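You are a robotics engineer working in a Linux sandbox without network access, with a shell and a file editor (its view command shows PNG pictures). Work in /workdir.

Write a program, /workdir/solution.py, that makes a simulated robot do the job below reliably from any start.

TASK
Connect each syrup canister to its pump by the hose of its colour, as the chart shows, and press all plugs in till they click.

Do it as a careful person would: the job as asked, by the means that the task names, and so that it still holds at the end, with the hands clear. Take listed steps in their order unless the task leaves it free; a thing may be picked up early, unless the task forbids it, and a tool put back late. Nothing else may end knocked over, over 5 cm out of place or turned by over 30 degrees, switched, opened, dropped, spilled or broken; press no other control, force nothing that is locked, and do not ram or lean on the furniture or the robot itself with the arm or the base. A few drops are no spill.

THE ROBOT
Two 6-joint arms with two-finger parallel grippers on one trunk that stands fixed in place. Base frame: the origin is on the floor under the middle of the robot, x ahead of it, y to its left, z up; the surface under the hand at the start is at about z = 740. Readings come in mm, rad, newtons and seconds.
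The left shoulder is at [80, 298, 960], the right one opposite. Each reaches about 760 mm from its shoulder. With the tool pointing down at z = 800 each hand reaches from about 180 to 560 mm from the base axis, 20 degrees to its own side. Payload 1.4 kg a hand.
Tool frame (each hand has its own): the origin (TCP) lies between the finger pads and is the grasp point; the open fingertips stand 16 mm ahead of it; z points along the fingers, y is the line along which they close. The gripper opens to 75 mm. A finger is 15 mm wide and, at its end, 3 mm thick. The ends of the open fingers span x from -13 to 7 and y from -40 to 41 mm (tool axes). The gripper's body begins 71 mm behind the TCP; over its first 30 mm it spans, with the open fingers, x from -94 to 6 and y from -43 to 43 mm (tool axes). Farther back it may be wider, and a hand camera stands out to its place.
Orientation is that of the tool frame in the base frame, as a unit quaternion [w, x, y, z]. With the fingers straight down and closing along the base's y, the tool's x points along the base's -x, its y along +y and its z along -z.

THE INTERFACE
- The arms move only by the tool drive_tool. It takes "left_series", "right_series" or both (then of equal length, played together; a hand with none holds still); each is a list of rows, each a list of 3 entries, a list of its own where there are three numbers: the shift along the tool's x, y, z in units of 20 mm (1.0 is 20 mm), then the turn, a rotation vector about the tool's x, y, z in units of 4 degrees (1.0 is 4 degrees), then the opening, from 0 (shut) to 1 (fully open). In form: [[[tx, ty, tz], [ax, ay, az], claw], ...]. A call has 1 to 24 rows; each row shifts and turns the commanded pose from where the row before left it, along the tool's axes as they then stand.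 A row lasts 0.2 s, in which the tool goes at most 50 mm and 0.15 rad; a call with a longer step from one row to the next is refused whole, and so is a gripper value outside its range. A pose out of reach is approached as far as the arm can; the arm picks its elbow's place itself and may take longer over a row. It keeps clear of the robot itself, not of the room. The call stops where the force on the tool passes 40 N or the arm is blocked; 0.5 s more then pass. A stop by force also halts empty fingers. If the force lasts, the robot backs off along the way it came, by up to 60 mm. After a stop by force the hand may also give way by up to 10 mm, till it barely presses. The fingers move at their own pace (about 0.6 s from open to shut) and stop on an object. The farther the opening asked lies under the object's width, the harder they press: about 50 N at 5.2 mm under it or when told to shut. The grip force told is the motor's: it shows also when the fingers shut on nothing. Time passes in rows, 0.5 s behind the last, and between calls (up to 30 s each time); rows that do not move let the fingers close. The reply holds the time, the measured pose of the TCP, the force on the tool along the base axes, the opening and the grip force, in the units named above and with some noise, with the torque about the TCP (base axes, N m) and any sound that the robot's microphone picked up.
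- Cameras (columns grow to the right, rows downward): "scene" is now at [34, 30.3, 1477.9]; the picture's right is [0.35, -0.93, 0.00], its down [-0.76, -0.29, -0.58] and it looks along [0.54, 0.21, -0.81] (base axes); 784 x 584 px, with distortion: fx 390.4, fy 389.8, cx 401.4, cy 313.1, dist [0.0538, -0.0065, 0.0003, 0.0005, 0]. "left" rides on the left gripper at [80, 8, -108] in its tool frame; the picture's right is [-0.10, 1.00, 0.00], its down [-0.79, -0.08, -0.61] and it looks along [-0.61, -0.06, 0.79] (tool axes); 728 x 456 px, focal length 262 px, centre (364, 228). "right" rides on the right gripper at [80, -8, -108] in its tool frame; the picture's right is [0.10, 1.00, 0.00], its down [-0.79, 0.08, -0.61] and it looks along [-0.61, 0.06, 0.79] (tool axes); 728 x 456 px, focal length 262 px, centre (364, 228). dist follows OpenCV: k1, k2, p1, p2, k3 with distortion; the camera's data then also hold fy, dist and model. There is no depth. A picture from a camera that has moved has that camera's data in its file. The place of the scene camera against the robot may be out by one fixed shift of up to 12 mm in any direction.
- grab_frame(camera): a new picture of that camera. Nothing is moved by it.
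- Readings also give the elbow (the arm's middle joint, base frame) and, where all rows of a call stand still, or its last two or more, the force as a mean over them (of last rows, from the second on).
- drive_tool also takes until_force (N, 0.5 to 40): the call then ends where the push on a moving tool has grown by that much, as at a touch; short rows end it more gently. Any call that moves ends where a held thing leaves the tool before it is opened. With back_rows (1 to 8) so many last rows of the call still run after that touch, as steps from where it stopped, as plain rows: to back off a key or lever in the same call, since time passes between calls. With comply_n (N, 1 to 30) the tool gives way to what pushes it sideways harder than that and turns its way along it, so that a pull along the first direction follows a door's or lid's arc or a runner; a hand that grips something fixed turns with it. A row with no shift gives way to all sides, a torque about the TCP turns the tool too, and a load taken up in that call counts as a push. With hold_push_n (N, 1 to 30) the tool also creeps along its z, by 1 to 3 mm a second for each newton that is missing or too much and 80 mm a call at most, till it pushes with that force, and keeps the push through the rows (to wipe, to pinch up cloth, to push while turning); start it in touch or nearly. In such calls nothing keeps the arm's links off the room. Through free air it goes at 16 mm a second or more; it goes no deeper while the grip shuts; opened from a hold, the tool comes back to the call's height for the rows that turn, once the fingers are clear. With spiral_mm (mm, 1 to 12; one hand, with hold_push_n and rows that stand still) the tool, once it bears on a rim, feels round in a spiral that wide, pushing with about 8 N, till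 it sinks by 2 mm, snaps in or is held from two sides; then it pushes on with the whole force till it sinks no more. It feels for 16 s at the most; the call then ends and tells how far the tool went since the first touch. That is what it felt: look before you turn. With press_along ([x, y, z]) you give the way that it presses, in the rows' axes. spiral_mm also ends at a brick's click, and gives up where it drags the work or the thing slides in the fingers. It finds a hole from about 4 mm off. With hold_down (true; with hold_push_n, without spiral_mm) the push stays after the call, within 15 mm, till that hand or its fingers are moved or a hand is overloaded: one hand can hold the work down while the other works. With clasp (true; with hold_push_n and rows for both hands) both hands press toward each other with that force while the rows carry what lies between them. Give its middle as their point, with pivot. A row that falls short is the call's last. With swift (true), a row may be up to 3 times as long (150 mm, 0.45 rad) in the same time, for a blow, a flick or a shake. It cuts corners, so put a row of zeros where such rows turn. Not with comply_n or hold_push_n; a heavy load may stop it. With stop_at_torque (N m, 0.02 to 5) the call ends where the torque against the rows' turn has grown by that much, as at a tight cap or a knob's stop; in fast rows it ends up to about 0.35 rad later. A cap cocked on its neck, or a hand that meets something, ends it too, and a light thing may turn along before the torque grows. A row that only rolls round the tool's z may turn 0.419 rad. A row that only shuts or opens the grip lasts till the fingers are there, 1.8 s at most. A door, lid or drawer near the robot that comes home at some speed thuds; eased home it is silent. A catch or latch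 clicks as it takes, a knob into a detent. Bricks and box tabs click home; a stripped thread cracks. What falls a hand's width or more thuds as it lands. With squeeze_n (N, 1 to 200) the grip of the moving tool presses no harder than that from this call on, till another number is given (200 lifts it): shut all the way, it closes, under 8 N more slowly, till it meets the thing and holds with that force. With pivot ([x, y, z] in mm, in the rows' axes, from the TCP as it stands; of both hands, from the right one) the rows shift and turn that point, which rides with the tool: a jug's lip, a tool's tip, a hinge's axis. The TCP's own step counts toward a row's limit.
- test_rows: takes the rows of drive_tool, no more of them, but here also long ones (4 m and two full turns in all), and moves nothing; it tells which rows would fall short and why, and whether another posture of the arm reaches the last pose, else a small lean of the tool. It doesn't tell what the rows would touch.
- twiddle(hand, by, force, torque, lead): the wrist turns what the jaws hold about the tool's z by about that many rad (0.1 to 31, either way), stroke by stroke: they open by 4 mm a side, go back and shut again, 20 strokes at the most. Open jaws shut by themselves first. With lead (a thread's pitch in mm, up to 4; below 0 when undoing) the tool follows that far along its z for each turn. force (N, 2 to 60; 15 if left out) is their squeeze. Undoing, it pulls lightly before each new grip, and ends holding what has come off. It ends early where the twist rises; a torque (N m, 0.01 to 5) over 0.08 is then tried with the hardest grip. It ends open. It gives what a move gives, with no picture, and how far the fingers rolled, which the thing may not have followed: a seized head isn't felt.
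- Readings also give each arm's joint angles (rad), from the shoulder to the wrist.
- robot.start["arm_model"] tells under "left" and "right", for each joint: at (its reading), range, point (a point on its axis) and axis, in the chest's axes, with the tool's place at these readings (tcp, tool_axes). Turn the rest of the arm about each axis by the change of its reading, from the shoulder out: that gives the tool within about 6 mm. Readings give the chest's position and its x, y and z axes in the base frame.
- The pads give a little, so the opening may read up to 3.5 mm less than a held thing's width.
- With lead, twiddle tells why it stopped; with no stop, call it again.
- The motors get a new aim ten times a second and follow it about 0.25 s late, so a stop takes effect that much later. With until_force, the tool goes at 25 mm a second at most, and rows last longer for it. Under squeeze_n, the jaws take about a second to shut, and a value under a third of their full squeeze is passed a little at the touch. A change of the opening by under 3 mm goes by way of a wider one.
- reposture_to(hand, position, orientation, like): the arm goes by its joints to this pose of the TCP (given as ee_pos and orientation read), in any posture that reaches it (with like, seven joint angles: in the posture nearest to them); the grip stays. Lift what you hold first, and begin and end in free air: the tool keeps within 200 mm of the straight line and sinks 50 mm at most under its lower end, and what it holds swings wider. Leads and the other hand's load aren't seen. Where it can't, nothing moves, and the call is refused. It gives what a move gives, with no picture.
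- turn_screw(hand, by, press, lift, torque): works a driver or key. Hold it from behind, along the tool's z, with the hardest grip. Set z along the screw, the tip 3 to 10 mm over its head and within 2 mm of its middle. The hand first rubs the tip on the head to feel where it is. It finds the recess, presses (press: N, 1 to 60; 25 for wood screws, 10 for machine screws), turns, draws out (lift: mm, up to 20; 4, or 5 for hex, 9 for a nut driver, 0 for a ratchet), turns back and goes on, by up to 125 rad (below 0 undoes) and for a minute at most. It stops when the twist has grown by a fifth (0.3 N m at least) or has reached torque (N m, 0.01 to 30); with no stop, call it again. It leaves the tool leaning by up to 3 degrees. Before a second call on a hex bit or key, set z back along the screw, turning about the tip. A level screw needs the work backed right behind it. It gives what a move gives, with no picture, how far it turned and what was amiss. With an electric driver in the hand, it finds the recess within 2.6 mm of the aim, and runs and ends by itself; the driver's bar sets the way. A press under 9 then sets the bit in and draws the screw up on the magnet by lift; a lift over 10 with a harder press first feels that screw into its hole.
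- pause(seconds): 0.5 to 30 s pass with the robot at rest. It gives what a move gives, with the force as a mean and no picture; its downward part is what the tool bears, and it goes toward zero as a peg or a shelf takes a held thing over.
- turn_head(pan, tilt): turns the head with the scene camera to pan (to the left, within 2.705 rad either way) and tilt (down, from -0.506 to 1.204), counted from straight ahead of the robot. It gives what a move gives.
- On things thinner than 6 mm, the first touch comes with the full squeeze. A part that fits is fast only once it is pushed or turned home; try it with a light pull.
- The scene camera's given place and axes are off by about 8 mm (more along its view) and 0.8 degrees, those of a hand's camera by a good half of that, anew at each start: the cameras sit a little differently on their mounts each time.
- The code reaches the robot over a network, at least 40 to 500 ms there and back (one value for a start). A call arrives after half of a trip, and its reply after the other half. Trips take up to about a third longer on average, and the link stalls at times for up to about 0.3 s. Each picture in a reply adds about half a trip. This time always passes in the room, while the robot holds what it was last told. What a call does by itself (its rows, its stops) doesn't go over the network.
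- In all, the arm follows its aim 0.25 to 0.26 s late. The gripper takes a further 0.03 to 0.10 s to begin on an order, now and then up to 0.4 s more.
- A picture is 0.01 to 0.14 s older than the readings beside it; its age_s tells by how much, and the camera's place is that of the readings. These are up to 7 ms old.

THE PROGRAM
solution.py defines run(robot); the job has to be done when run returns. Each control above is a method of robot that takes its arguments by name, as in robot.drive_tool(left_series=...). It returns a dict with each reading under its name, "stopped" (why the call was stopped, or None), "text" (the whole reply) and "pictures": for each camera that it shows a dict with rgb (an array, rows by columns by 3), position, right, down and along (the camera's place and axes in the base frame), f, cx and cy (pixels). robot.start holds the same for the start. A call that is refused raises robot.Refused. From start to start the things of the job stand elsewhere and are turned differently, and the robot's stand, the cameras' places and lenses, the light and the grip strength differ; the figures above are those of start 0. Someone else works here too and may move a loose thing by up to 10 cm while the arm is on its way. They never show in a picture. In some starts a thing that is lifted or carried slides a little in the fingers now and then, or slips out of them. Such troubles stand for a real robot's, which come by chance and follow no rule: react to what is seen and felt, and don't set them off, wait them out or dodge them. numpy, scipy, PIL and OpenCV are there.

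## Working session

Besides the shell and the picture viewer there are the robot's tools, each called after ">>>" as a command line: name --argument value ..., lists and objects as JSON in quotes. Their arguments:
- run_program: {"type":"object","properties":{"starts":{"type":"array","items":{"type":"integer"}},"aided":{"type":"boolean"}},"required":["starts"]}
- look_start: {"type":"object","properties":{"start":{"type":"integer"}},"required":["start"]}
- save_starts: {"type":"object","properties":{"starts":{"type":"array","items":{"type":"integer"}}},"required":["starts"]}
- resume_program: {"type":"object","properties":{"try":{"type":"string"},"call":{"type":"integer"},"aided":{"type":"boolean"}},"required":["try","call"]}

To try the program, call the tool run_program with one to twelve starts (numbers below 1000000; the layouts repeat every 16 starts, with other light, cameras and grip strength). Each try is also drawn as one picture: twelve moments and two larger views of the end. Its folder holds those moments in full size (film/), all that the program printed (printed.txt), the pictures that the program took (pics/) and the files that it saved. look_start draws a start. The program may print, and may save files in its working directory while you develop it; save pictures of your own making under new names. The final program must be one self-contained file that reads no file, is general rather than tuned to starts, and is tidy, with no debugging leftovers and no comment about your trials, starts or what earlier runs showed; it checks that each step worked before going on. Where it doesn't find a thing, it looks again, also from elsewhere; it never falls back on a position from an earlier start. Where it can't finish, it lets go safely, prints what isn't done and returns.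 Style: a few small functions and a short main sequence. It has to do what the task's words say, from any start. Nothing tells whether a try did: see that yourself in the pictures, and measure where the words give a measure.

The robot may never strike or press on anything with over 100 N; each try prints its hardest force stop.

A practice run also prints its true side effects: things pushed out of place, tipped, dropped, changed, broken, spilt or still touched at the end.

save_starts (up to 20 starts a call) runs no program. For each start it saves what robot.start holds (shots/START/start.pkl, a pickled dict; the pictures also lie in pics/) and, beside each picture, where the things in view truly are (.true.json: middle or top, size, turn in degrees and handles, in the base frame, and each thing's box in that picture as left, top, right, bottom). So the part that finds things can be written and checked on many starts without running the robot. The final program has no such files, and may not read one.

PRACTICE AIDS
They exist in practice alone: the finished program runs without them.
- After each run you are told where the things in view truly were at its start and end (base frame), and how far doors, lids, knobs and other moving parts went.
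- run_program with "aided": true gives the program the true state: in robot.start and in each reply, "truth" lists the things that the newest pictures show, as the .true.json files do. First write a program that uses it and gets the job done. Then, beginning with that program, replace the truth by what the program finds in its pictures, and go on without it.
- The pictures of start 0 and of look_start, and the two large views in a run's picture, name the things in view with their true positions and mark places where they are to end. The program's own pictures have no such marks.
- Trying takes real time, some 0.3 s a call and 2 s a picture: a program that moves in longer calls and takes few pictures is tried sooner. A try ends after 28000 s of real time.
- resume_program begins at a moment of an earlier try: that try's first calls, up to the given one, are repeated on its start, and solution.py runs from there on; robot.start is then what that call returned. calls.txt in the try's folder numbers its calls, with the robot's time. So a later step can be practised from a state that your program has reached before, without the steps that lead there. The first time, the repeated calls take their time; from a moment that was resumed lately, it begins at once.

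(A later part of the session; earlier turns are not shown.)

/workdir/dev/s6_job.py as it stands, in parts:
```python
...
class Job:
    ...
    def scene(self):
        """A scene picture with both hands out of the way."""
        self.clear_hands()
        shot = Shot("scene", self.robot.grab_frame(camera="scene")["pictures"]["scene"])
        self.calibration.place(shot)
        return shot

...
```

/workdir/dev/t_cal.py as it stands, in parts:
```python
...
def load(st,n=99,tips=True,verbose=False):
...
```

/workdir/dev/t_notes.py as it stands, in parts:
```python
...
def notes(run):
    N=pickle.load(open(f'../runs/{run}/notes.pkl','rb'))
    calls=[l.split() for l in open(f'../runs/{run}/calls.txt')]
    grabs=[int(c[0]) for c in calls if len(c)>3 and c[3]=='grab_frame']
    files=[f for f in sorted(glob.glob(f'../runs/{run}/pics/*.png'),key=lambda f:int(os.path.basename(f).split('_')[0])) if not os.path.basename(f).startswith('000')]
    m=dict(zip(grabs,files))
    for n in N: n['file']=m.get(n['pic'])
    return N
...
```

```bash
cd /workdir; python3 dev/ev.py 016_start11 016_start13 016_start14 | cut -c1-260
```

```text
===== 016_start11
112s p48 red 1 [279 632 748] yaw 170 dip -2 q 0.86 direct left a60 0.7 g 0.2 roll -0 dir -1 o11.9 h64 m5 out-0.25 probes 1 F9 OK
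158s p73 red 9 [426 574 753] yaw 104 dip 44 q 0.86 direct left a55 0.2 g 0.2 roll -9 dir -1 o12.6 h86 m4 out-1.25 probes 2 F11 OK
206s p99 yellow 2 [273 542 746] yaw 178 dip 0 q 0.87 direct left a55 0.2 g 0.2 roll 0 dir -1 o12.0 h114 m5 out-0.75 probes 1 F9 OK
257s p123 yellow 6 [380 508 756] yaw 114 dip 61 q 0.87 direct left a60 0.7 g 0.2 roll -6 dir -1 o12.3 h134 m2 out-1.5 probes 1 F16 OK
297s p146 green 4  -> the right hand cannot take the green plug as it lies
324s p154 blue 5 [308 320  744] yaw -163 dip 3 q 0.82 STAGE left a90 5.4 g 0.0  roll 0  dir 134 o11.7 
367s p174 blue 5 [ 463 -146 743] yaw -49 dip 0 q 0.89 direct right a55 0.5 g 0.5 roll -0 dir -1 o12.1 h190 m3 out1.0 probes 5 F11 OK
445s p212 blue 10 [ 433 -182 751] yaw -132 dip 37 q 0.86 direct left a60 1.1 g 0.6 roll 38 dir -1 o12.2 h227 m2 out1.75 probes 1 F11 OK
490s p237 orange 0 [ 390 -200   743] yaw -172 dip -0 q 0.86 STAGE right a90 5.6 g 0.0  roll 0  dir -158 o11.8 
528s p253 orange 0 [271 -77 744] yaw 170 dip -1 q 0.87 direct left a60 1.7 g 1.2 roll 13 dir -1 o11.7 h271 m2 out1.75 probes 1 F9 OK
580s p280 orange 7 [375 104 756] yaw -117 dip 58 q 0.87 direct left a55 2.0 g 0.9 roll 24 dir -16 o11.9 h291 m2 out0.5 probes 1 F16 OK
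633s p316 purple 3 [288 13 744] yaw 179 dip -2 q 0.87 direct right a60 1.5 g 1.0 roll -13 dir -1 o12.1 h332 m2 out1.0 probes 3 F11 OK
699s p349 purple 11 [467 -75 754] yaw -91 dip 51 q 0.84 direct right a55 0.4 g 0.0 roll -0 dir 44 o12.6 h363 m2 out1.25 probes 2 F16 OK
751s p378 green 4 [662 -76 741] yaw -17 dip 0 q 0.78 direct right a60 4.9 g 4.4 roll 13 dir -1 o11.4 h395 m1 out0.75  -> the right hand does not hold a plug: its opening is 0.0 mm
 UNPLUG green 4 Plan(STAGE right a55 cost 0.9 g 0.0 open 26 roll 0 s  -> the right hand does not hold a plug: its opening is 3.3 mm
 UNPLUG green 4 Plan(STAGE right a55 cost 0.9 g 0.0 open 26 roll 0 s 
880s p446 green 4  -> no green plug lies where one was expected
908s p456 green 4 [288  65  763] yaw -27 dip -34 q 0.83 STAGE right a-105 5.9 g 0.5  roll -11  dir 112 o12.3 
957s p480 green 4 [350 18 744] yaw 68 dip 2 q 0.84 direct left a60 0.5 g 0.0 roll -0 dir -1 o12.1 h493 m1 out-0.25 probes 3 F11 OK
1019s p509 green 8 [375 395 756] yaw 107 dip 58 q 0.87 direct left a60 2.3 g 0.6 roll -24 dir 14 o11.9 h521 m1 out-1.25 probes 2 F13 OK
 -> all six hoses are connected, and all plugs have clicked
===== 016_start13
109s p53 green 4 [ 295 -167 744 ] yaw -176 dip 0 q 0.86 direct right a55 2.8 g 2.8 roll -13 dir 2 o12.4 h71 m7 out1.25 probes 1 F9 OK
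155s p80 green 8 [ 310 -306 753] yaw -120 dip 44 q 0.87 direct right a55 0.0 g 0.0 roll 0 dir 2 o11.9 h94 m5 out-0.25 probes 1 F11 OK
195s p104 yellow 2 [356 274 743] yaw 178 dip -0 q 0.86 direct left a60 0.9 g 0.4 roll -0 dir 2 o11.9 h120 m5 out0.25 probes 1 F9 OK
243s p129 yellow 6 [240 251 754] yaw 141 dip 51 q 0.85 direct left a60 1.1 g 0.6 roll 15 dir 2 o12.3 h140 m2 out-0.5 probes 11 F11 OK
336s p180 purple 3 [ 368 -251 743] yaw 176 dip -0 q 0.86 direct right a60 1.1 g 0.6 roll 0 dir 2 o11.9 h195 m3 out0.75 probes 1 F9 OK
 -> !! drive_tool stopped in row 11 (right hand): the force on the tool passed its limit at 41 N (the readings are from after the stop); the commanded pose is now the measure
 -> the right arm was stopped: stopped in row 11 (right hand): the force on the tool passed its limit at 41 N (the readings are from after the stop); the commanded pose is no
 -> a green plug has come out of its socket
 UNPLUG green 8 Plan(STAGE right a55 cost 1.1 g 0.2 open 26 roll 0 s 
441s p232 purple 11 [ 287 -232 754] yaw -120 dip 52 q 0.85 direct right a60 0.5 g 0.0 roll 0 dir 2 o12.5 h245 m3 out-0.5 probes 1 F11 OK
478s p255 blue 5 [263 251 742] yaw -173 dip 0 q 0.88 direct left a55 0.4 g 0.4 roll -0 dir 2 o11.6 h272 m2 out1.0 probes 7 F11 OK
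 -> !! drive_tool stopped in row 14 (left hand): the force on the tool passed its limit at 44 N (the readings are from after the stop); the commanded pose is now the measured
 -> the left arm was stopped: stopped in row 14 (left hand): the force on the tool passed its limit at 44 N (the readings are from after the stop); the commanded pose is now 
 UNPLUG blue 5 Plan(STAGE right a55 cost 0.8 g 0.0 open 26 roll 0 s  
585s p317 green 4 [ 417 -219 743] yaw 64 dip -3 q 0.88 direct right a55 1.0 g 1.0 roll 0 dir 2 o12.2 h330 m5 out2.5 probes 1 F16 OK
628s p342 green 8  -> no green plug lies where one was expected
 UNPLUG green 4 Plan(STAGE right a55 cost 0.9 g 0.0 open 26 roll 0 s 
693s p371 orange 0 [ 270 -323 743] yaw 176 dip -1 q 0.87 direct right a55 0.5 g 0.5 roll 0 dir 2 o11.9 h386 m2 out2.75 probes 1 F11 OK
 -> a purple plug has come out of its socket
737s p397 orange 7  -> no orange plug lies where one was expected
765s p406 orange 7 [335 -91 755] yaw -112 dip 61 q 0.88 direct right a55 2.2 g 1.0 roll 22 dir 62 o12.3 h421 m1 out0.0 probes 1 F11 OK
807s p431 blue 5  -> the right hand cannot take the blue plug as it lies
830s p444 red 1 [225 324 742] yaw -161 dip -0 q 0.87 direct left a55 0.5 g 0.4 roll 0 dir 2 o11.9 h459 m2 out0.5 probes 1 F9 OK
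868s p468 red 9 [404 382 753] yaw 92 dip 46 q 0.85 direct left a55 0.0 g 0.0 roll 0 dir 2 o12.1 h480 m4 out0.0 probes 1 F11 OK
906s p490 blue 5 
927s p503 green 4 [ 505 -284 744] yaw 70 dip 14 q 0.88 direct right a55 0.0 g 0.0 roll 0 dir 2 o12.1 h517 m3 out2.5 probes 1 F13 OK
968s p529 green 8  -> something lies in the way of the fingers
994s p547 green 8 [ 240 -211 743] yaw -132 dip 5 q 0.86 direct right a60 2.0 g 0.5 roll 13 dir 32 o8.7  -> the right hand does not hold a plug: its opening is 8.7 mm
 -> !! drive_tool stopped in row 1 (right hand): the force on the tool passed its limit at 40 N (the readings are from after the stop); the commanded pose is now the measured
 -> the right arm was stopped: stopped in row 1 (right hand): the force on the tool passed its limit at 40 N (the readings are from after the stop); the commanded pose is now
1018s p564 green 8 [ 254 -229 743] yaw -126 dip 4 q 0.85 direct right a60 2.8 g 1.2 roll 0 dir 32 o24.3  -> the right hand does not hold a plug: its opening is 24.3 mm
 UNPLUG green 4 Plan(STAGE right a55 cost 0.8 g 0.0 open 26 roll 0 s 
1085s p599 blue 5 [ 317 -421 743] yaw -114 dip 1 q 0.87 direct right a55 0.3 g 0.3 roll 0 dir 2 o11.8 h615 m4 out0.5 probes 1 F9 OK
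1127s p624 blue 10 [238 78 753] yaw 137 dip 48 q 0.88 direct left a65 2.5 g 0.5 roll 16 dir 2 o11.9 h637 m2 out-0.5 probes 7 F11 OK
 -> a yellow plug has come out of its socket
1200s p665 yellow 6  -> no yellow plug lies where one was expected
1212s p670 yellow 6  UNPLUG yellow 2 Plan(STAGE right a55 cost 0.9 g 0.0 open 26 roll 0  
1279s p699 yellow 2  -> the left arm finds no free way
 -> not connected: yellow, green, purple
===== 016_start14
120s p49 red 1 [347 304 743] yaw -158 dip -1 q 0.87 direct left a60 0.7 g 0.2 roll 0 dir -1 o11.6 h60 m5 out2.5 probes 1 F9 OK
166s p69 red 9 [267 351 755 ] yaw 148 dip 57 q 0.86 direct left a55 0.3 g 0.3 roll 13 dir -1 o12.5 h81 m5 out-1.5 probes 12 F16 OK
276s p126 green 4 [ 266 -127 743] yaw 176 dip 3 q 0.84 direct right a55 0.9 g 0.9 roll -13 dir -1 o12.4 h143 m4 out0.0 probes 1 F11 OK
330s p153 green 8 [ 313 -258 753] yaw -122 dip 48 q 0.85 direct right a55 1.1 g 0.0 roll 0 dir 14 o12.0 h168 m3 out0.0 probes 2 F9 OK
396s p192 purple 3 [ 321 -167 743] yaw 166 dip -1 q 0.88 direct right a55 0.6 g 0.6 roll -0 dir -1 o11.8 h207 m4 out0.75 probes 1 F11 OK
447s p217 purple 11 [ 393 -236 754] yaw -95 dip 53 q 0.86 direct right a65 2.0 g 0.0 roll -0 dir -1 o12.3 h229 m1 out-0.25 probes 4 F13 OK
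510s p249 orange 0 [ 232 -319 743] yaw 180 dip -0 q 0.88 direct right a55 0.5 g 0.4 roll 0 dir 14 o11.9 h266 m1 out0.0 probes 1 F13 OK
 -> !! drive_tool stopped in row 16 (right hand): the force on the tool passed its limit at 41 N (the readings are from after the stop); the commanded pose is now the measure
 -> the right arm was stopped: stopped in row 16 (right hand): the force on the tool passed its limit at 41 N (the readings are from after the stop); the commanded pose is no
 -> a purple plug has come out of its socket
570s p280 orange 7 [309 -40 754] yaw -106 dip 55 q 0.84 direct left a55 1.2 g 1.0 roll 14 dir -31 o12.1 h298 m2 out0.5 probes 1 F9 OK
628s p307 purple 11  -> the right hand cannot take the purple plug as it lies
654s p316 purple 11 [ 327 -109 747] yaw 61 dip 24 q 0.77 direct right a55 3.4 g 3.4 roll -45 dir -1 o12.3 h330 m1 out8.5 probes 14 F13 OK
780s p380 blue 5 [214 327 743 ] yaw -158 dip -0 q 0.87 direct left a55 0.4 g 0.4 roll 0 dir -1 o12.0 h398 m1 out3.0 probes 1 F11 OK
830s p409 blue 10 [314 180 755] yaw 122 dip 55 q 0.85 direct right a55 1.9 g 0.8 roll -14 dir 14 o12.8 h428 m1 out-1.25 probes 1 F19 OK
892s p441 yellow 2 [247 396 743] yaw -177 dip 2 q 0.88 direct left a55 0.2 g 0.2 roll 0 dir -1 o12.0 h455 m1 out2.5 probes 1 F9 OK
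936s p464 yellow 6 [425 360 753] yaw 94 dip 49 q 0.87 direct left a65 2.4 g 0.0 roll 0 dir -46 o12.0 h480 m1 out0.25 probes 1 F9 OK
 -> all six hoses are connected, and all plugs have clicked
```

```bash
cd /workdir; cat dev/show.sh dev/p.py; source dev/show.sh; show 016_start6 335 375 | cut -c1-330; show 016_start13 365 395 | cut -c1-330; show 016_start14 540 572 | cut -c1-330; ls runs/016_start6 runs/016_start6/film; sed -n '160,182p' runs/016_start6/calls.txt | cut -c1-200
```

```text
show () 
{ 
    grep -v "^ *!! .*stops so far: [0-9]'\]" runs/$1/printed.txt | awk -v a=$2 -v b=$3 '{ if ($1+0>=a && $1 ~ /^[0-9]+$/) on=1; if ($1+0>b && $1 ~ /^[0-9]+$/) on=0; if (on) print }' | cut -c1-190 | sed 's/  */ /g';
    echo
}
# montage of the program's pictures by the log's p-number: p.py COLS run:pic:pic run:pic ...
import sys,glob,os,cv2,numpy as np
cols=int(sys.argv[1]); ims=[]
for arg in sys.argv[2:]:
    run,*pics=arg.split(':'); d=f'/workdir/runs/{run}'
    calls=[l.split() for l in open(d+'/calls.txt')]; grabs=[int(c[0]) for c in calls if len(c)>3 and c[3]=='grab_frame']
    files=[f for f in sorted(glob.glob(d+'/pics/*.png'),key=lambda f:int(os.path.basename(f).split('_')[0])) if not os.path.basename(f).startswith('000')]
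    m=dict(zip(grabs,files))
    for n in pics:
        f=m[int(n)] if n!='e' else [f for f in files if 'scene' in f][-1]; im=cv2.imread(f)
        if 'scene' in f: im=cv2.resize(im[205:433,215:579],(728,456),interpolation=cv2.INTER_CUBIC)
        cv2.putText(im,run[4:]+' '+n,(5,20),0,.7,(255,0,255),2); ims.append(im)
ims+= [ims[0]*0]*(-len(ims)%cols)
m=np.vstack([np.hstack(ims[i:i+cols]) for i in range(0,len(ims),cols)])
if cols>2: m=cv2.resize(m,None,fx=2.4/cols,fy=2.4/cols,interpolation=cv2.INTER_AREA)
cv2.imwrite('/tmp/m.png',m)
 336 c160 p153 shut 12.0 [-0.66 -0.79 -0.62]
 337 c161 p153 landing 1 [-143. 66. 225.] 14.6
 truth left [([402.0, -218.0, 850.0], -82.0, 1), ([337.0, 7.0, 759.0], 142.0, 24)]
 345 c164 p164 hover [3 5] [-0.72 -0.09 -0.09] 3.0
 348 c166 p164 probe [1.5 0. ] [ -0.14 1.58 -11.6 ]
 351 c167 p164 press 5 [2.72 0.1 6.07] [-0.7, -0.9, 5.6] False
 352 c168 p164 press 9 [2.68 1.24 6.42] [1.6, -4.1, 9.0] False
 !! drive_tool None ['heard: snap']
 354 c169 p164 press 11 [ 2.44 1.42 10.73] [-3.7, 5.1, 10.6] True
 355 c170 p164 SEATED blue 5
 !! drive_tool stopped in row 14 (left hand): the force on the tool passed its limit at 40 N (the readings are from after the stop); the commanded pose is now the measured one ['hea
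 !! reposture_to None ['stops so far: 1, the hardest at 40 N']
the left arm was stopped: stopped in row 14 (left hand): the force on the tool passed its limit at 40 N (the readings are from after the stop); the commanded pose is now the measured one
 !! drive_tool None ['stops so far: 1, the hardest at 40 N']
 !! drive_tool None ['stops so far: 1, the hardest at 40 N']
 truth scene [([405.0, -220.0, 808.0], -82.0, 1), ([325.0, 30.0, 758.0], 164.0, 37)]
a yellow plug has come out of its socket
a green plug has come out of its socket
 371 c177 p177 survey {2: 'yellow', 4: 'green', 5: 'blue'} set()
 371 c177 p177 candidate blue Plug([324.6 20.6 745.2] yaw 130 dip 0 q 0.86) Plan(STAGE right a-90 cost 8.1 g 1.3 open 22 roll -13 s 0.0 goal [ 275. -409.] dir -137) 0.0 0
 371 c177 p177 CHOSEN blue 10 Plan(STAGE right a-90 cost 8.1 g 1.3 open 22 roll -13 s 0.0 goal [ 275. -409.] dir -137)
 !! drive_tool None ['stops so far: 1, the hardest at 40 N']

 365 c195 p195 hover [0 1 3] [-0.58 0.8 -0.29] 0.75
 368 c197 p195 probe [1.5 0. ] [ 0.76 -0.53 -6.15]
 370 c198 p195 press 5 [2.74 1.32 6.36] [-0.3, -1.9, 2.3] False
 !! drive_tool None ['heard: snap']
 371 c199 p195 press 9 [ 2.45 1.43 11.83] [-0.9, -0.3, 9.9] True
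 372 c200 p195 SEATED purple 3
 !! drive_tool stopped in row 11 (right hand): the force on the tool passed its limit at 41 N (the readings are from after the stop); the commanded pose is now the measured one ['he
 !! reposture_to None ['stops so far: 1, the hardest at 41 N']
the right arm was stopped: stopped in row 11 (right hand): the force on the tool passed its limit at 41 N (the readings are from after the stop); the commanded pose is now the measured one
 !! drive_tool None ['stops so far: 1, the hardest at 41 N']
 !! drive_tool None ['stops so far: 1, the hardest at 41 N']
a green plug has come out of its socket
 385 c207 p207 survey {8: 'green', 2: 'yellow', 6: 'yellow', 3: 'purple'} set()
 385 c207 p207 candidate green Plug([ 480. -164.4 743.2] yaw -127 dip 0 q 0.89) None 0.0 0
 !! drive_tool None ['stops so far: 1, the hardest at 41 N']
 truth left [([475.0, -173.0, 757.0], -163.0, 56), ([495.0, 48.0, 874.0], 13.0, 1)]
 !! drive_tool None ['stops so far: 1, the hardest at 41 N']
 !! drive_tool None ['stops so far: 1, the hardest at 41 N']
 !! drive_tool None ['stops so far: 1, the hardest at 41 N']
 truth right [([475.0, -173.0, 757.0], -163.0, 56), ([495.0, 48.0, 874.0], 13.0, 1)]
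 !! drive_tool None ['stops so far: 1, the hardest at 41 N']
 !! drive_tool None ['stops so far: 1, the hardest at 41 N']

 543 c266 p266 hover [0] [0.05 0.23 0.29] 0.0
 546 c268 p266 probe [1.5 0. ] [ 3.35 1.42 -9.69]
 549 c269 p266 press 5 [ 2.72 -2.02 6.67] [0.1, 2.7, 5.4] False
 550 c270 p266 press 9 [ 2.13 -3.41 9.31] [-3.7, -6.6, 11.1] False
 551 c271 p266 press 11 [ 2.64 -2.9 9.4 ] [-4.1, -1.5, 11.7] False
 !! drive_tool None ['heard: snap']
 552 c272 p266 press 13 [ 2.78 -2.42 13.27] [-5.5, -1.1, 13.9] True
 554 c273 p266 SEATED orange 0
 !! drive_tool stopped in row 16 (right hand): the force on the tool passed its limit at 41 N (the readings are from after the stop); the commanded pose is now the measured one ['he
 !! reposture_to None ['stops so far: 1, the hardest at 41 N']
the right arm was stopped: stopped in row 16 (right hand): the force on the tool passed its limit at 41 N (the readings are from after the stop); the commanded pose is now the measured one
 !! drive_tool None ['stops so far: 1, the hardest at 41 N']
 !! drive_tool None ['stops so far: 1, the hardest at 41 N']
 truth scene [([405.0, 210.0, 808.0], -52.0, 2), ([320.0, -38.0, 758.0], 61.0, 36)]
a purple plug has come out of its socket
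 570 c280 p280 survey {1: 'red', 9: 'red', 4: 'green', 8: 'green', 3: 'purple', 0: 'orange'} set()
 570 c280 p280 candidate orange Plug([313.9 -41.8 743. ] yaw -135 dip 0 q 0.81) Plan(STAGE left a-105 cost 9.3 g 0.0 open 22 roll 0 s 0.0 goal [262. 87.] dir -91) 0.0 0
 570 c280 p280 candidate orange Plug([342.6 12.1 795.3] yaw 49 dip -0 q 0.80) Plan(direct left a55 cost 0.5 g 0.3 open 22 roll -25 s 0.2 goal [489. 146.] dir -31) 0.0 0
 570 c280 p280 candidate orange Plug([344.1 2.7 774.2] yaw -132 dip 1 q 0.71) None 0.0 0
 570 c280 p280 candidate orange Plug([360.8 35.3 803. ] yaw 48 dip -0 q 0.47) Plan(direct left a55 cost 1.5 g 1.3 open 22 roll 0 s 0.2 goal [489. 146.] dir -31) 0.0 0
 570 c280 p280 CHOSEN orange 7 Plan(direct left a55 cost 0.5 g 0.3 open 22 roll -25 s 0.2 goal [489. 146.] dir -31)
 !! drive_tool None ['stops so far: 1, the hardest at 41 N']
 !! drive_tool None ['stops so far: 1, the hardest at 41 N']
 truth left [([405.0, 210.0, 808.0], -52.0, 2), ([320.0, -38.0, 758.0], 61.0, 36)]

runs/016_start6:
calls.txt
film
film.png
notes.pkl
pics
printed.txt
solution.py

runs/016_start6/film:
00_0s.png
01_73s.png
02_160s.png
03_287s.png
04_498s.png
05_664s.png
06_760s.png
07_913s.png
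08_1158s.png
09_1272s.png
10_1343s.png
11_1418s.png
160 335.6 s drive_tool
161 337.2 s drive_tool
162 343.0 s drive_tool
163 345.1 s drive_tool
164 345.4 s grab_frame
165 346.7 s drive_tool
166 348.1 s drive_tool
167 351.1 s drive_tool
168 352.5 s drive_tool
169 353.6 s drive_tool
170 355.2 s drive_tool
171 356.4 s drive_tool
172 358.4 s drive_tool
173 362.1 s drive_tool
174 363.2 s reposture_to
175 365.6 s drive_tool
176 370.6 s drive_tool
177 370.9 s grab_frame
178 378.9 s drive_tool
179 380.0 s reposture_to
180 382.6 s drive_tool
181 388.4 s drive_tool
182 388.6 s grab_frame
```

```bash
cd /workdir; cp solution.py /tmp/sol_016.py; grep -h "stopped in row" runs/016_start6/printed.txt runs/016_start13/printed.txt runs/016_start14/printed.txt | grep '!!' | cut -c1-330 | sed 's/.*measured one//' ; cat > solution.py <<'EOF'
def run(robot):
    s=robot.start
    print({k:s[k] for k in s if 'ee_pos' in k or 'orient' in k or 'opening' in k or 'force' in k})
    for c in ("scene","left","right"): robot.grab_frame(camera=c)
EOF
sed -n '198,206p' runs/016_start13/calls.txt; sed -n '272,279p' runs/016_start14/calls.txt
```

```text
 ['heard: pop, pop', 'stops so far: 1, the hardest at 40 N', 'stopped in row 14 (left hand): the force on the tool passed its limit at 40 N (the r
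']
']
']
 ['heard: pop', 'stops so far: 1, the hardest at 41 N', 'stopped in row 11 (right hand): the force on the tool passed its limit at 41 N (the read
 ['heard: pop', 'stops so far: 2, the hardest at 44 N', 'stopped in row 14 (left hand): the force on the tool passed its limit at 44 N (the readin
 ['stops so far: 3, the hardest at 44 N', 'stopped in row 1 (right hand): the force on the tool passed its limit at 40 N (the readings are from af
 ['heard: pop, thud', 'stops so far: 1, the hardest at 41 N', 'stopped in row 16 (right hand): the force on the tool passed its limit at 41 N (th
198 369.7 s drive_tool
199 370.9 s drive_tool
200 372.2 s drive_tool
201 373.1 s drive_tool
202 374.9 s drive_tool
203 377.8 s drive_tool
204 379.1 s reposture_to
205 381.3 s drive_tool
206 384.9 s drive_tool
272 552.1 s drive_tool
273 553.6 s drive_tool
274 554.8 s drive_tool
275 557.5 s drive_tool
276 561.8 s drive_tool
277 562.8 s reposture_to
278 565.2 s drive_tool
279 569.9 s drive_tool
```

>>> resume_program --try "016_start6" --call 172

```text
start 6: the program ran to its end; ended at 360 s after 3 calls; force stops 0; side effects: none; picture: runs/017_start6/film.png
truly, at the start (base frame, mm): yellow hose middle [494.0, 185.0, 745.0]; yellow hose plug middle [352.0, 146.0, 747.0], turned -88.0 degrees; yellow hose plug middle [636.0, 146.0, 746.0], turned -90.0 degrees; orange hose middle [442.0, -485.0, 743.0]; orange hose plug middle [295.0, -468.0, 746.0], turned -81.0 degrees; orange hose plug middle [577.0, -424.0, 746.0], turned -81.0 degrees; green hose middle [443.0, -267.0, 755.0]; green hose plug middle [283.0, -275.0, 747.0], turned -76.0 degrees; red hose middle [387.0, 332.0, 743.0]; red hose plug middle [241.0, 311.0, 746.0], turned -97.0 degrees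; red hose plug middle [524.0, 276.0, 746.0], turned -97.0 degrees; blue hose middle [360.0, 157.0, 743.0]; blue hose plug middle [233.0, 81.0, 746.0], turned -75.0 degrees; blue hose plug middle [508.0, 157.0, 746.0], turned -74.0 degrees; purple hose middle [496.0, -417.0, 746.0]; purple hose plug middle [377.0, -326.0, 746.0], turned -112.0 degrees
truly, at the end (base frame, mm): yellow hose middle [483.0, 14.0, 884.0]; yellow hose plug middle [405.0, -52.0, 808.0], turned -68.0 degrees; yellow hose plug middle [495.0, 60.0, 873.0], turned -158.0 degrees; orange hose middle [442.0, -485.0, 743.0]; orange hose plug middle [295.0, -468.0, 746.0], turned -81.0 degrees; orange hose plug middle [577.0, -424.0, 746.0], turned -81.0 degrees; green hose middle [482.0, -89.0, 873.0]; green hose plug middle [405.0, -164.0, 808.0], turned -68.0 degrees; green hose plug middle [495.0, -52.0, 873.0], turned 39.0 degrees; red hose middle [387.0, 332.0, 743.0]; red hose plug middle [524.0, 276.0, 746.0], turned -97.0 degrees; blue hose middle [385.0, -102.0, 821.0]; blue hose plug middle [405.0, -220.0, 808.0], turned -82.0 degrees; purple hose middle [495.0, -418.0, 746.0]; purple hose plug middle [377.0, -326.0, 746.0], turned -114.0 degrees; purple hose plug middle [641.0, -434.0, 747.0], turned -112.0 degrees
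{'left_ee_pos': [358.9, -200.4, 877.4], 'left_orientation': [0.45, 0.131, 0.881, -0.068], 'left_ft_force': [2.6, -5.2, -1.2], 'left_opening': 26.0, 'left_grip_force': 0.1, 'right_ee_pos': [124.0, -570.3, 1011.9], 'right_orientation': [0.03, 0.693, 0.72, -0.016], 'right_ft_force': [0.8, 0.2, 0.2], 'right_opening': 26.5, 'right_grip_force': 0.1}
```

>>> resume_program --try "016_start13" --call 202

```text
start 13: the program ran to its end; ended at 375 s after 3 calls; force stops 0; side effects: none; picture: runs/018_start13/film.png
truly, at the start (base frame, mm): yellow hose middle [514.0, 294.0, 745.0]; yellow hose plug middle [369.0, 266.0, 747.0], turned -96.0 degrees; yellow hose plug middle [654.0, 246.0, 746.0], turned -93.0 degrees; orange hose middle [407.0, -389.0, 743.0]; orange hose plug middle [267.0, -329.0, 746.0], turned -94.0 degrees; orange hose plug middle [559.0, -396.0, 746.0], turned -115.0 degrees; green hose middle [442.0, -203.0, 743.0]; green hose plug middle [297.0, -174.0, 746.0], turned -86.0 degrees; green hose plug middle [581.0, -153.0, 746.0], turned -86.0 degrees; red hose middle [367.0, 395.0, 743.0]; red hose plug middle [240.0, 319.0, 746.0], turned -75.0 degrees; red hose plug middle [515.0, 394.0, 746.0], turned -75.0 degrees; blue hose middle [417.0, 295.0, 743.0]; blue hose plug middle [277.0, 247.0, 746.0], turned -87.0 degrees; purple hose middle [507.0, -307.0, 743.0]; purple hose plug middle [367.0, -259.0, 746.0], turned -94.0 degrees
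truly, at the end (base frame, mm): yellow hose middle [484.0, 115.0, 885.0]; yellow hose plug middle [405.0, 48.0, 808.0], turned -64.0 degrees; yellow hose plug middle [495.0, 160.0, 873.0], turned -108.0 degrees; orange hose middle [407.0, -389.0, 743.0]; orange hose plug middle [559.0, -396.0, 746.0], turned -115.0 degrees; green hose middle [462.0, -23.0, 901.0]; green hose plug middle [405.0, -64.0, 808.0], turned -79.0 degrees; green hose plug middle [495.0, 48.0, 873.0], turned 26.0 degrees; red hose middle [367.0, 395.0, 743.0]; red hose plug middle [240.0, 319.0, 746.0], turned -75.0 degrees; red hose plug middle [515.0, 394.0, 746.0], turned -75.0 degrees; blue hose middle [416.0, 294.0, 743.0]; blue hose plug middle [276.0, 246.0, 746.0], turned -86.0 degrees; blue hose plug middle [561.0, 263.0, 746.0], turned -87.0 degrees; purple hose middle [372.0, -123.0, 818.0]; purple hose plug middle [405.0, -8.0, 808.0], turned -68.0 degrees
{'left_ee_pos': [117.8, 566.0, 1014.8], 'left_orientation': [0.028, -0.675, 0.737, 0.014], 'left_ft_force': [0.3, -0.3, -0.4], 'left_opening': 26.0, 'left_grip_force': 0.0, 'right_ee_pos': [351.4, -10.1, 870.9], 'right_orientation': [0.497, -0.032, 0.867, 0.019], 'right_ft_force': [0.4, -0.6, -1.4], 'right_opening': 25.8, 'right_grip_force': 0.1}
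```

```bash
cd /workdir; ls runs/017_start6/pics runs/018_start13/pics | head -40; python3 - <<'EOF'
import cv2,glob,numpy as np
rows=[]
for d,side in (('017_start6','left'),('018_start13','right')):
    s=cv2.imread(sorted(glob.glob(f'runs/{d}/pics/*scene.png'))[-1]); h=cv2.imread(sorted(glob.glob(f'runs/{d}/pics/*{side}.png'))[-1])
    rows.append(np.hstack([cv2.resize(s[175:460,175:630],(728,456),interpolation=cv2.INTER_CUBIC),h]))
cv2.imwrite('/tmp/m.png',np.vstack(rows))
EOF
```

```text
runs/017_start6/pics:
208_scene.json
208_scene.png
209_left.json
209_left.png
210_right.json
210_right.png

runs/018_start13/pics:
240_scene.json
240_scene.png
241_left.json
241_left.png
242_right.json
242_right.png
```

View /tmp/m.png

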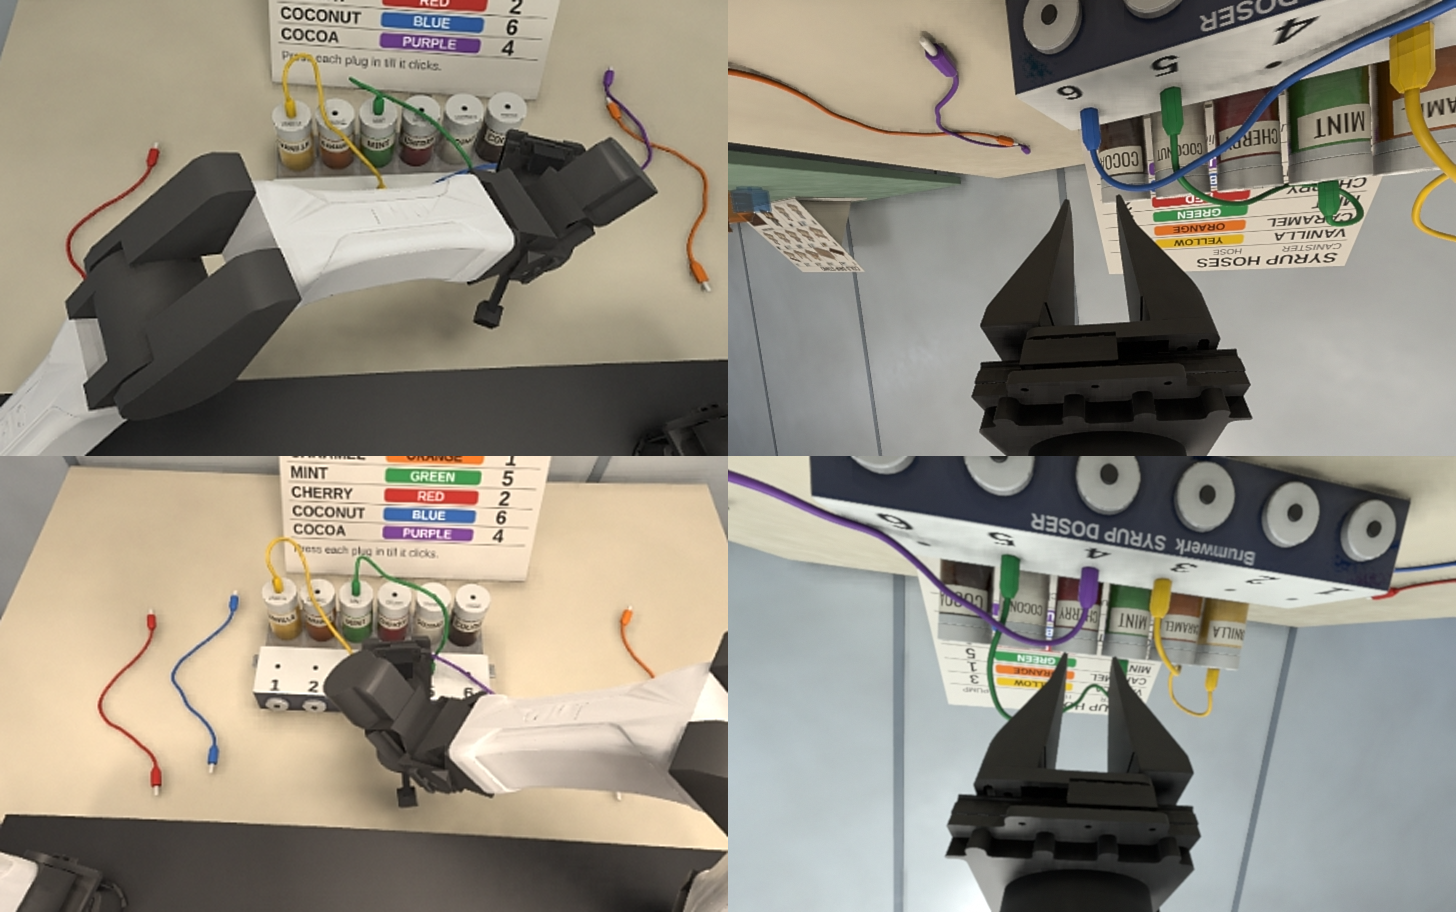

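```bash
cd /workdir/dev; cat t_notes.py | head -40; python3 - <<'EOF'
import pickle,numpy as np
for st in (4,9,11,14):
    N=pickle.load(open(f'../runs/016_start{st}/notes.pkl','rb'))
    T=[n for n in N if n['tag']=='survey'][-1]['truth']
    for t in T:
        if 'hose' in t['name'] and 'plug' not in t['name']: print(st,t)
    break
print([t['name'] for t in T])
EOF
```

```text
from t_ov import *
from s6_job import *
import os
def notes(run):
    N=pickle.load(open(f'../runs/{run}/notes.pkl','rb'))
    calls=[l.split() for l in open(f'../runs/{run}/calls.txt')]
    grabs=[int(c[0]) for c in calls if len(c)>3 and c[3]=='grab_frame']
    files=[f for f in sorted(glob.glob(f'../runs/{run}/pics/*.png'),key=lambda f:int(os.path.basename(f).split('_')[0])) if not os.path.basename(f).startswith('000')]
    m=dict(zip(grabs,files))
    for n in N: n['file']=m.get(n['pic'])
    return N
def shot_of(n):
    j=json.load(open(n['file'][:-4]+'.json')); j=j.get('camera',j) if isinstance(j.get('camera'),dict) else j
    j['rgb']=cv2.imread(n['file'])[...,::-1]; s=Shot(n['camera'],j,n['play']); s.T=n['T']; return s
def doser_of(N):
    n=[n for n in N if 'cal' in n][0]; return pose(turn(n['cal'][3]*UP),n['cal'][:3]),n['outline']
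def calib(run,N):
    st=int(run.split('start')[1]); c=Calibration(pickle.load(open(f'../shots/{st%16}/start.pkl','rb'))); c.x=[n for n in N if 'cal' in n][0]['cal'].copy(); return c
def runs(args): return sorted(os.path.basename(d) for a in args for d in glob.glob(f'../runs/{a}*'))
4 {'name': 'yellow hose', 'centre': [482.0, 311.0, 897.0], 'corners': [[406.0, 249.0, 826.0], [406.0, 249.0, 826.0], [536.0, 332.0, 944.0], [501.0, 363.0, 914.0]], 'top_z': 946.0}
4 {'name': 'orange hose', 'centre': [457.0, 290.0, 890.0], 'corners': [[405.0, 359.0, 832.0], [458.0, 243.0, 890.0], [495.0, 261.0, 934.0], [405.0, 360.0, 826.0]], 'top_z': 937.0}
4 {'name': 'green hose', 'centre': [474.0, 203.0, 885.0], 'corners': [[405.0, 137.0, 826.0], [413.0, 134.0, 854.0], [504.0, 281.0, 902.0], [504.0, 281.0, 902.0]], 'top_z': 917.0}
4 {'name': 'red hose', 'centre': [486.0, 253.0, 882.0], 'corners': [[406.0, 304.0, 826.0], [517.0, 174.0, 908.0], [518.0, 175.0, 903.0], [437.0, 308.0, 865.0]], 'top_z': 916.0}
4 {'name': 'blue hose', 'centre': [458.0, 149.0, 885.0], 'corners': [[405.0, 79.0, 828.0], [405.0, 79.0, 828.0], [522.0, 153.0, 911.0], [454.0, 199.0, 898.0]], 'top_z': 919.0}
4 {'name': 'purple hose', 'centre': [490.0, 144.0, 872.0], 'corners': [[404.0, 192.0, 826.0], [495.0, 81.0, 892.0], [542.0, 135.0, 885.0], [404.0, 192.0, 826.0]], 'top_z': 923.0}
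['yellow hose', 'yellow hose plug', 'yellow hose plug', 'orange hose', 'orange hose plug', 'orange hose plug', 'green hose', 'green hose plug', 'green hose plug', 'red hose', 'red hose plug', 'red hose plug', 'blue hose', 'blue hose plug', 'blue hose plug', 'purple hose']
```

```bash
cd /workdir; python3 dev/p.py 2 016_start4:e 016_start9:e 016_start11:e 016_start14:e
```

```text
(no output)
```

View /tmp/m.png

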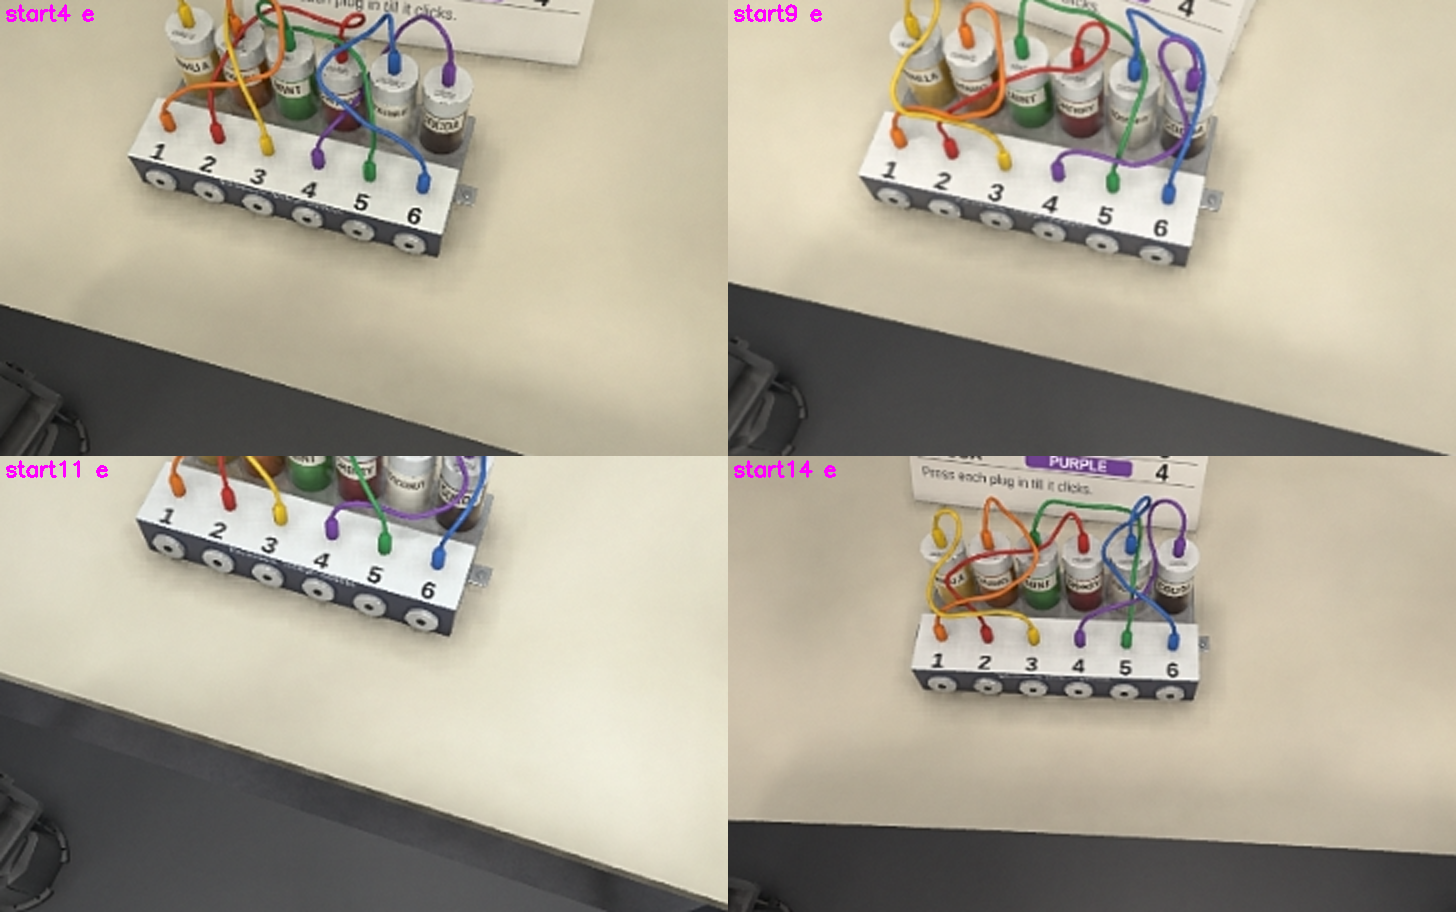

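```bash
cd /workdir; for s in 4 6 9 11 13 14; do echo == $s; grep -v "None \['stops so far[^']*'\]\|truth\|candidate" runs/016_start$s/printed.txt | grep -B1 "heard:.*\(pop\|thud\)" | grep -v '^--' | sed "s/stopped in row.*measured one \[/STOP [/; s/'stops so far.*//" | cut -c1-130 | paste - - | sed 's/  */ /g'; done; grep -h SHORT runs/016_start*/printed.txt | cut -c1-220; source dev/show.sh; show 016_start9 706 760 | grep -v "stops so far: ., the hardest at .. N'\]" | cut -c1-170
```

```text
== 4
== 6
 355 c170 p164 SEATED blue 5	 !! drive_tool STOP ['heard: pop, pop', 
 420 c194 p188 gripped 12.0	 !! drive_tool None ['heard: pop', 
 423 c196 p188 landing 0 [ 90. -97. 290.] 10.0	 !! drive_tool STOP ['heard: thud, thud', 
 900 c433 p425 landing 1 [-142. 60. 228.] 14.4	 !! drive_tool STOP ['heard: thud', 
 999 c479 p472 gripped 12.7	 !! drive_tool None ['heard: pop', 
 1002 c481 p472 landing 0 [ 90. -97. 290.] 12.0	 !! drive_tool STOP ['heard: thud, thud', 
== 9
== 11
== 13
 372 c200 p195 SEATED purple 3	 !! drive_tool STOP ['heard: pop', 
 422 c223 p213 pull 0 3.797405462249799 11.8 [5.8, 4.5, -9.1]	 !! drive_tool None ['heard: pop', 
 545 c296 p272 SEATED blue 5	 !! drive_tool STOP ['heard: pop', 
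 569 c308 p303 gripped 11.9	 !! drive_tool None ['heard: pop', 
 676 c362 p353 gripped 12.0	 !! drive_tool None ['heard: pop', 
 726 c392 p386 SEATED orange 0	 !! drive_tool None ['heard: pop, thud', 
the right hand does not hold a plug: its opening is 24.3 mm	 !! drive_tool None ['heard: thud', 
 1067 c590 p586 gripped 12.6	 !! drive_tool None ['heard: pop', 
 1191 c661 p637 SEATED blue 10	 !! drive_tool None ['heard: pop', 
 1262 c690 p683 pull 0 2.1743733680101514 11.9 [8.0, 6.4, -11.5]	 !! drive_tool None ['heard: pop', 
== 14
 554 c273 p266 SEATED orange 0	 !! drive_tool STOP ['heard: pop, thud', 
  379 c178 p177 SHORT [ 0.89  0.45  1.94  0.33  1.89 -0.45] [ 1.    0.47  1.93  0.27  1.59 -0.42] [10.5, -18.7, 6.5] [0.894, 0.447, 0.0, 1.943, 0.332, 1.892, -0.45]
 1150 c552 p499 SHORT [-0.4   0.76  1.74  1.12  1.15  0.31] [-0.44  0.78  1.76  1.13  1.36  0.29] [4.6, 10.0, 4.1] [-0.396, 0.756, 0.0, 1.738, 1.115, 1.154, 0.314]
  719 c365 p364 SHORT [-0.47  0.53  2.34  0.76  1.13  0.18] [-0.45  0.62  2.34  0.65  1.18  0.22] [-9.8, 8.0, 28.4] [-0.469, 0.534, 0.0, 2.337, 0.764, 1.126, 0.175]
  855 c437 p436 SHORT [-0.56  0.66  2.27  0.84  0.99 -0.09] [-0.53  0.73  2.27  0.73  1.06 -0.04] [-6.2, 7.7, 23.7] [-0.555, 0.663, 0.0, 2.267, 0.843, 0.991, -0.087]
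  877 c446 p445 SHORT [-0.49  0.63  2.23  0.93  1.11  0.1 ] [-0.46  0.72  2.25  0.75  1.16  0.17] [-8.2, 9.5, 29.4] [-0.494, 0.632, 0.0, 2.229, 0.925, 1.108, 0.105]
  952 c489 p488 SHORT [-0.49  0.54  2.36  0.72  1.06  0.27] [-0.46  0.61  2.37  0.6   1.12  0.33] [-7.8, 3.8, 27.4] [-0.485, 0.536, 0.0, 2.358, 0.726, 1.056, 0.265]
 706 c360 p360 survey {4: 'green', 8: 'green', 3: 'purple', 11: 'purple', 1: 'red', 9: 'red', 0: 'orange', 7: 'orange', 2: 'yellow', 6: 'yellow'} set()
 706 c360 p360 candidate blue Plug([203.2 286.6 744.6] yaw -164 dip 1 q 0.86) Plan(direct left a55 cost 7.1 g 7.0 open 34 roll 25 s 0.1 goal [345. 30.] dir 30) 0.0 5.7
 706 c360 p360 CHOSEN blue 5 Plan(direct left a55 cost 7.1 g 7.0 open 34 roll 25 s 0.1 goal [345. 30.] dir 30)
 truth left [([212.0, 286.0, 746.0], -75.0, 90)]
 712 c362 p362 side view Plug([202.7 287.4 744.7] yaw -167 dip 2 q 0.88) Plug([202.7 287.3 744.7] yaw -166 dip 1 q 0.87)
 712 c362 p362 revised Plan(direct left a55 cost 7.2 g 7.0 open 34 roll 25 s 0.1 goal [345. 30.] dir 30)
 truth left [([212.0, 286.0, 746.0], -75.0, 90)]
 717 c364 p364 top view Plug([202.7 285.8 745. ] yaw -162 dip 1 q 0.84)
 717 c364 p364 revised Plan(direct left a55 cost 5.2 g 5.1 open 34 roll 13 s 0.1 goal [345. 30.] dir 30)
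 719 c365 p364 SHORT [-0.47 0.53 2.34 0.76 1.13 0.18] [-0.45 0.62 2.34 0.65 1.18 0.22] [-9.8, 8.0, 28.4] [-0.469, 0.534, 0.0, 2.337, 0.764, 1.126, 0.175]
the left arm fell 29 mm short
 truth scene [([212.0, 286.0, 746.0], -75.0, 90)]
 725 c369 p369 survey {4: 'green', 8: 'green', 3: 'purple', 11: 'purple', 1: 'red', 9: 'red', 0: 'orange', 7: 'orange', 2: 'yellow', 6: 'yellow'} set()
 725 c369 p369 candidate blue Plug([203.2 286.6 744.6] yaw -164 dip 1 q 0.85) Plan(STAGE left a75 cost 7.7 g 2.2 open 26 roll 0 s 0.0 goal [235. 350.] dir -112) 0.0 5.7
 725 c369 p369 CHOSEN blue 5 Plan(STAGE left a75 cost 7.7 g 2.2 open 26 roll 0 s 0.0 goal [235. 350.] dir -112)
 truth left [([212.0, 286.0, 746.0], -75.0, 90)]
 732 c371 p371 side view Plug([208.8 286.7 744.5] yaw -155 dip -0 q 0.83) Plug([205.6 286.7 744.7] yaw -162 dip -1 q 0.84)
 732 c371 p371 revised Plan(direct left a65 cost 6.8 g 4.7 open 34 roll 13 s 0.1 goal [345. 30.] dir 30)
 truth left [([212.0, 286.0, 746.0], -75.0, 90)]
 736 c373 p373 top view Plug([202.7 285.6 744.7] yaw -162 dip 1 q 0.87)
 736 c373 p373 revised Plan(direct left a65 cost 6.9 g 4.7 open 34 roll 13 s 0.1 goal [345. 30.] dir 30)
 !! drive_tool stopped in row 3 (left hand): the force on the tool passed its limit at 40 N (the readings are from after the stop); the commanded pose is now the measured
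the left arm was stopped: stopped in row 3 (left hand): the force on the tool passed its limit at 40 N (the readings are from after the stop); the commanded pose is now t
 truth scene [([212.0, 286.0, 746.0], -75.0, 90)]
 744 c378 p378 survey {4: 'green', 8: 'green', 3: 'purple', 11: 'purple', 1: 'red', 9: 'red', 0: 'orange', 7: 'orange', 2: 'yellow', 6: 'yellow'} set()
 744 c378 p378 candidate blue Plug([203.2 286.6 744.6] yaw -164 dip 1 q 0.84) Plan(STAGE left a75 cost 7.7 g 2.1 open 26 roll 0 s 0.0 goal [235. 350.] dir -112) 0.0 5.7
 744 c378 p378 CHOSEN blue 5 Plan(STAGE left a75 cost 7.7 g 2.1 open 26 roll 0 s 0.0 goal [235. 350.] dir -112)
 truth left [([212.0, 286.0, 746.0], -75.0, 90)]
 751 c380 p380 side view Plug([212. 287.5 744.5] yaw -152 dip -0 q 0.75) Plug([205.3 286.6 744.6] yaw -162 dip -0 q 0.82)
 751 c380 p380 revised Plan(STAGE left a75 cost 8.4 g 2.8 open 22 roll 13 s 0.0 goal [235. 350.] dir -112)
 truth left [([212.0, 286.0, 746.0], -75.0, 90)]
 754 c382 p382 top view Plug([202.7 285.1 744.7] yaw -162 dip 1 q 0.83)
 754 c382 p382 revised Plan(STAGE left a75 cost 7.2 g 1.7 open 26 roll 0 s 0.0 goal [235. 350.] dir -112)
 !! drive_tool stopped in row 2 (left hand): the force on the tool passed its limit at 43 N (the readings are from after the stop); the commanded pose is now the measured
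the left arm was stopped: stopped in row 2 (left hand): the force on the tool passed its limit at 43 N (the readings are from after the stop); the commanded pose is now t
 truth scene [([212.0, 286.0, 746.0], -75.0, 90)]
```

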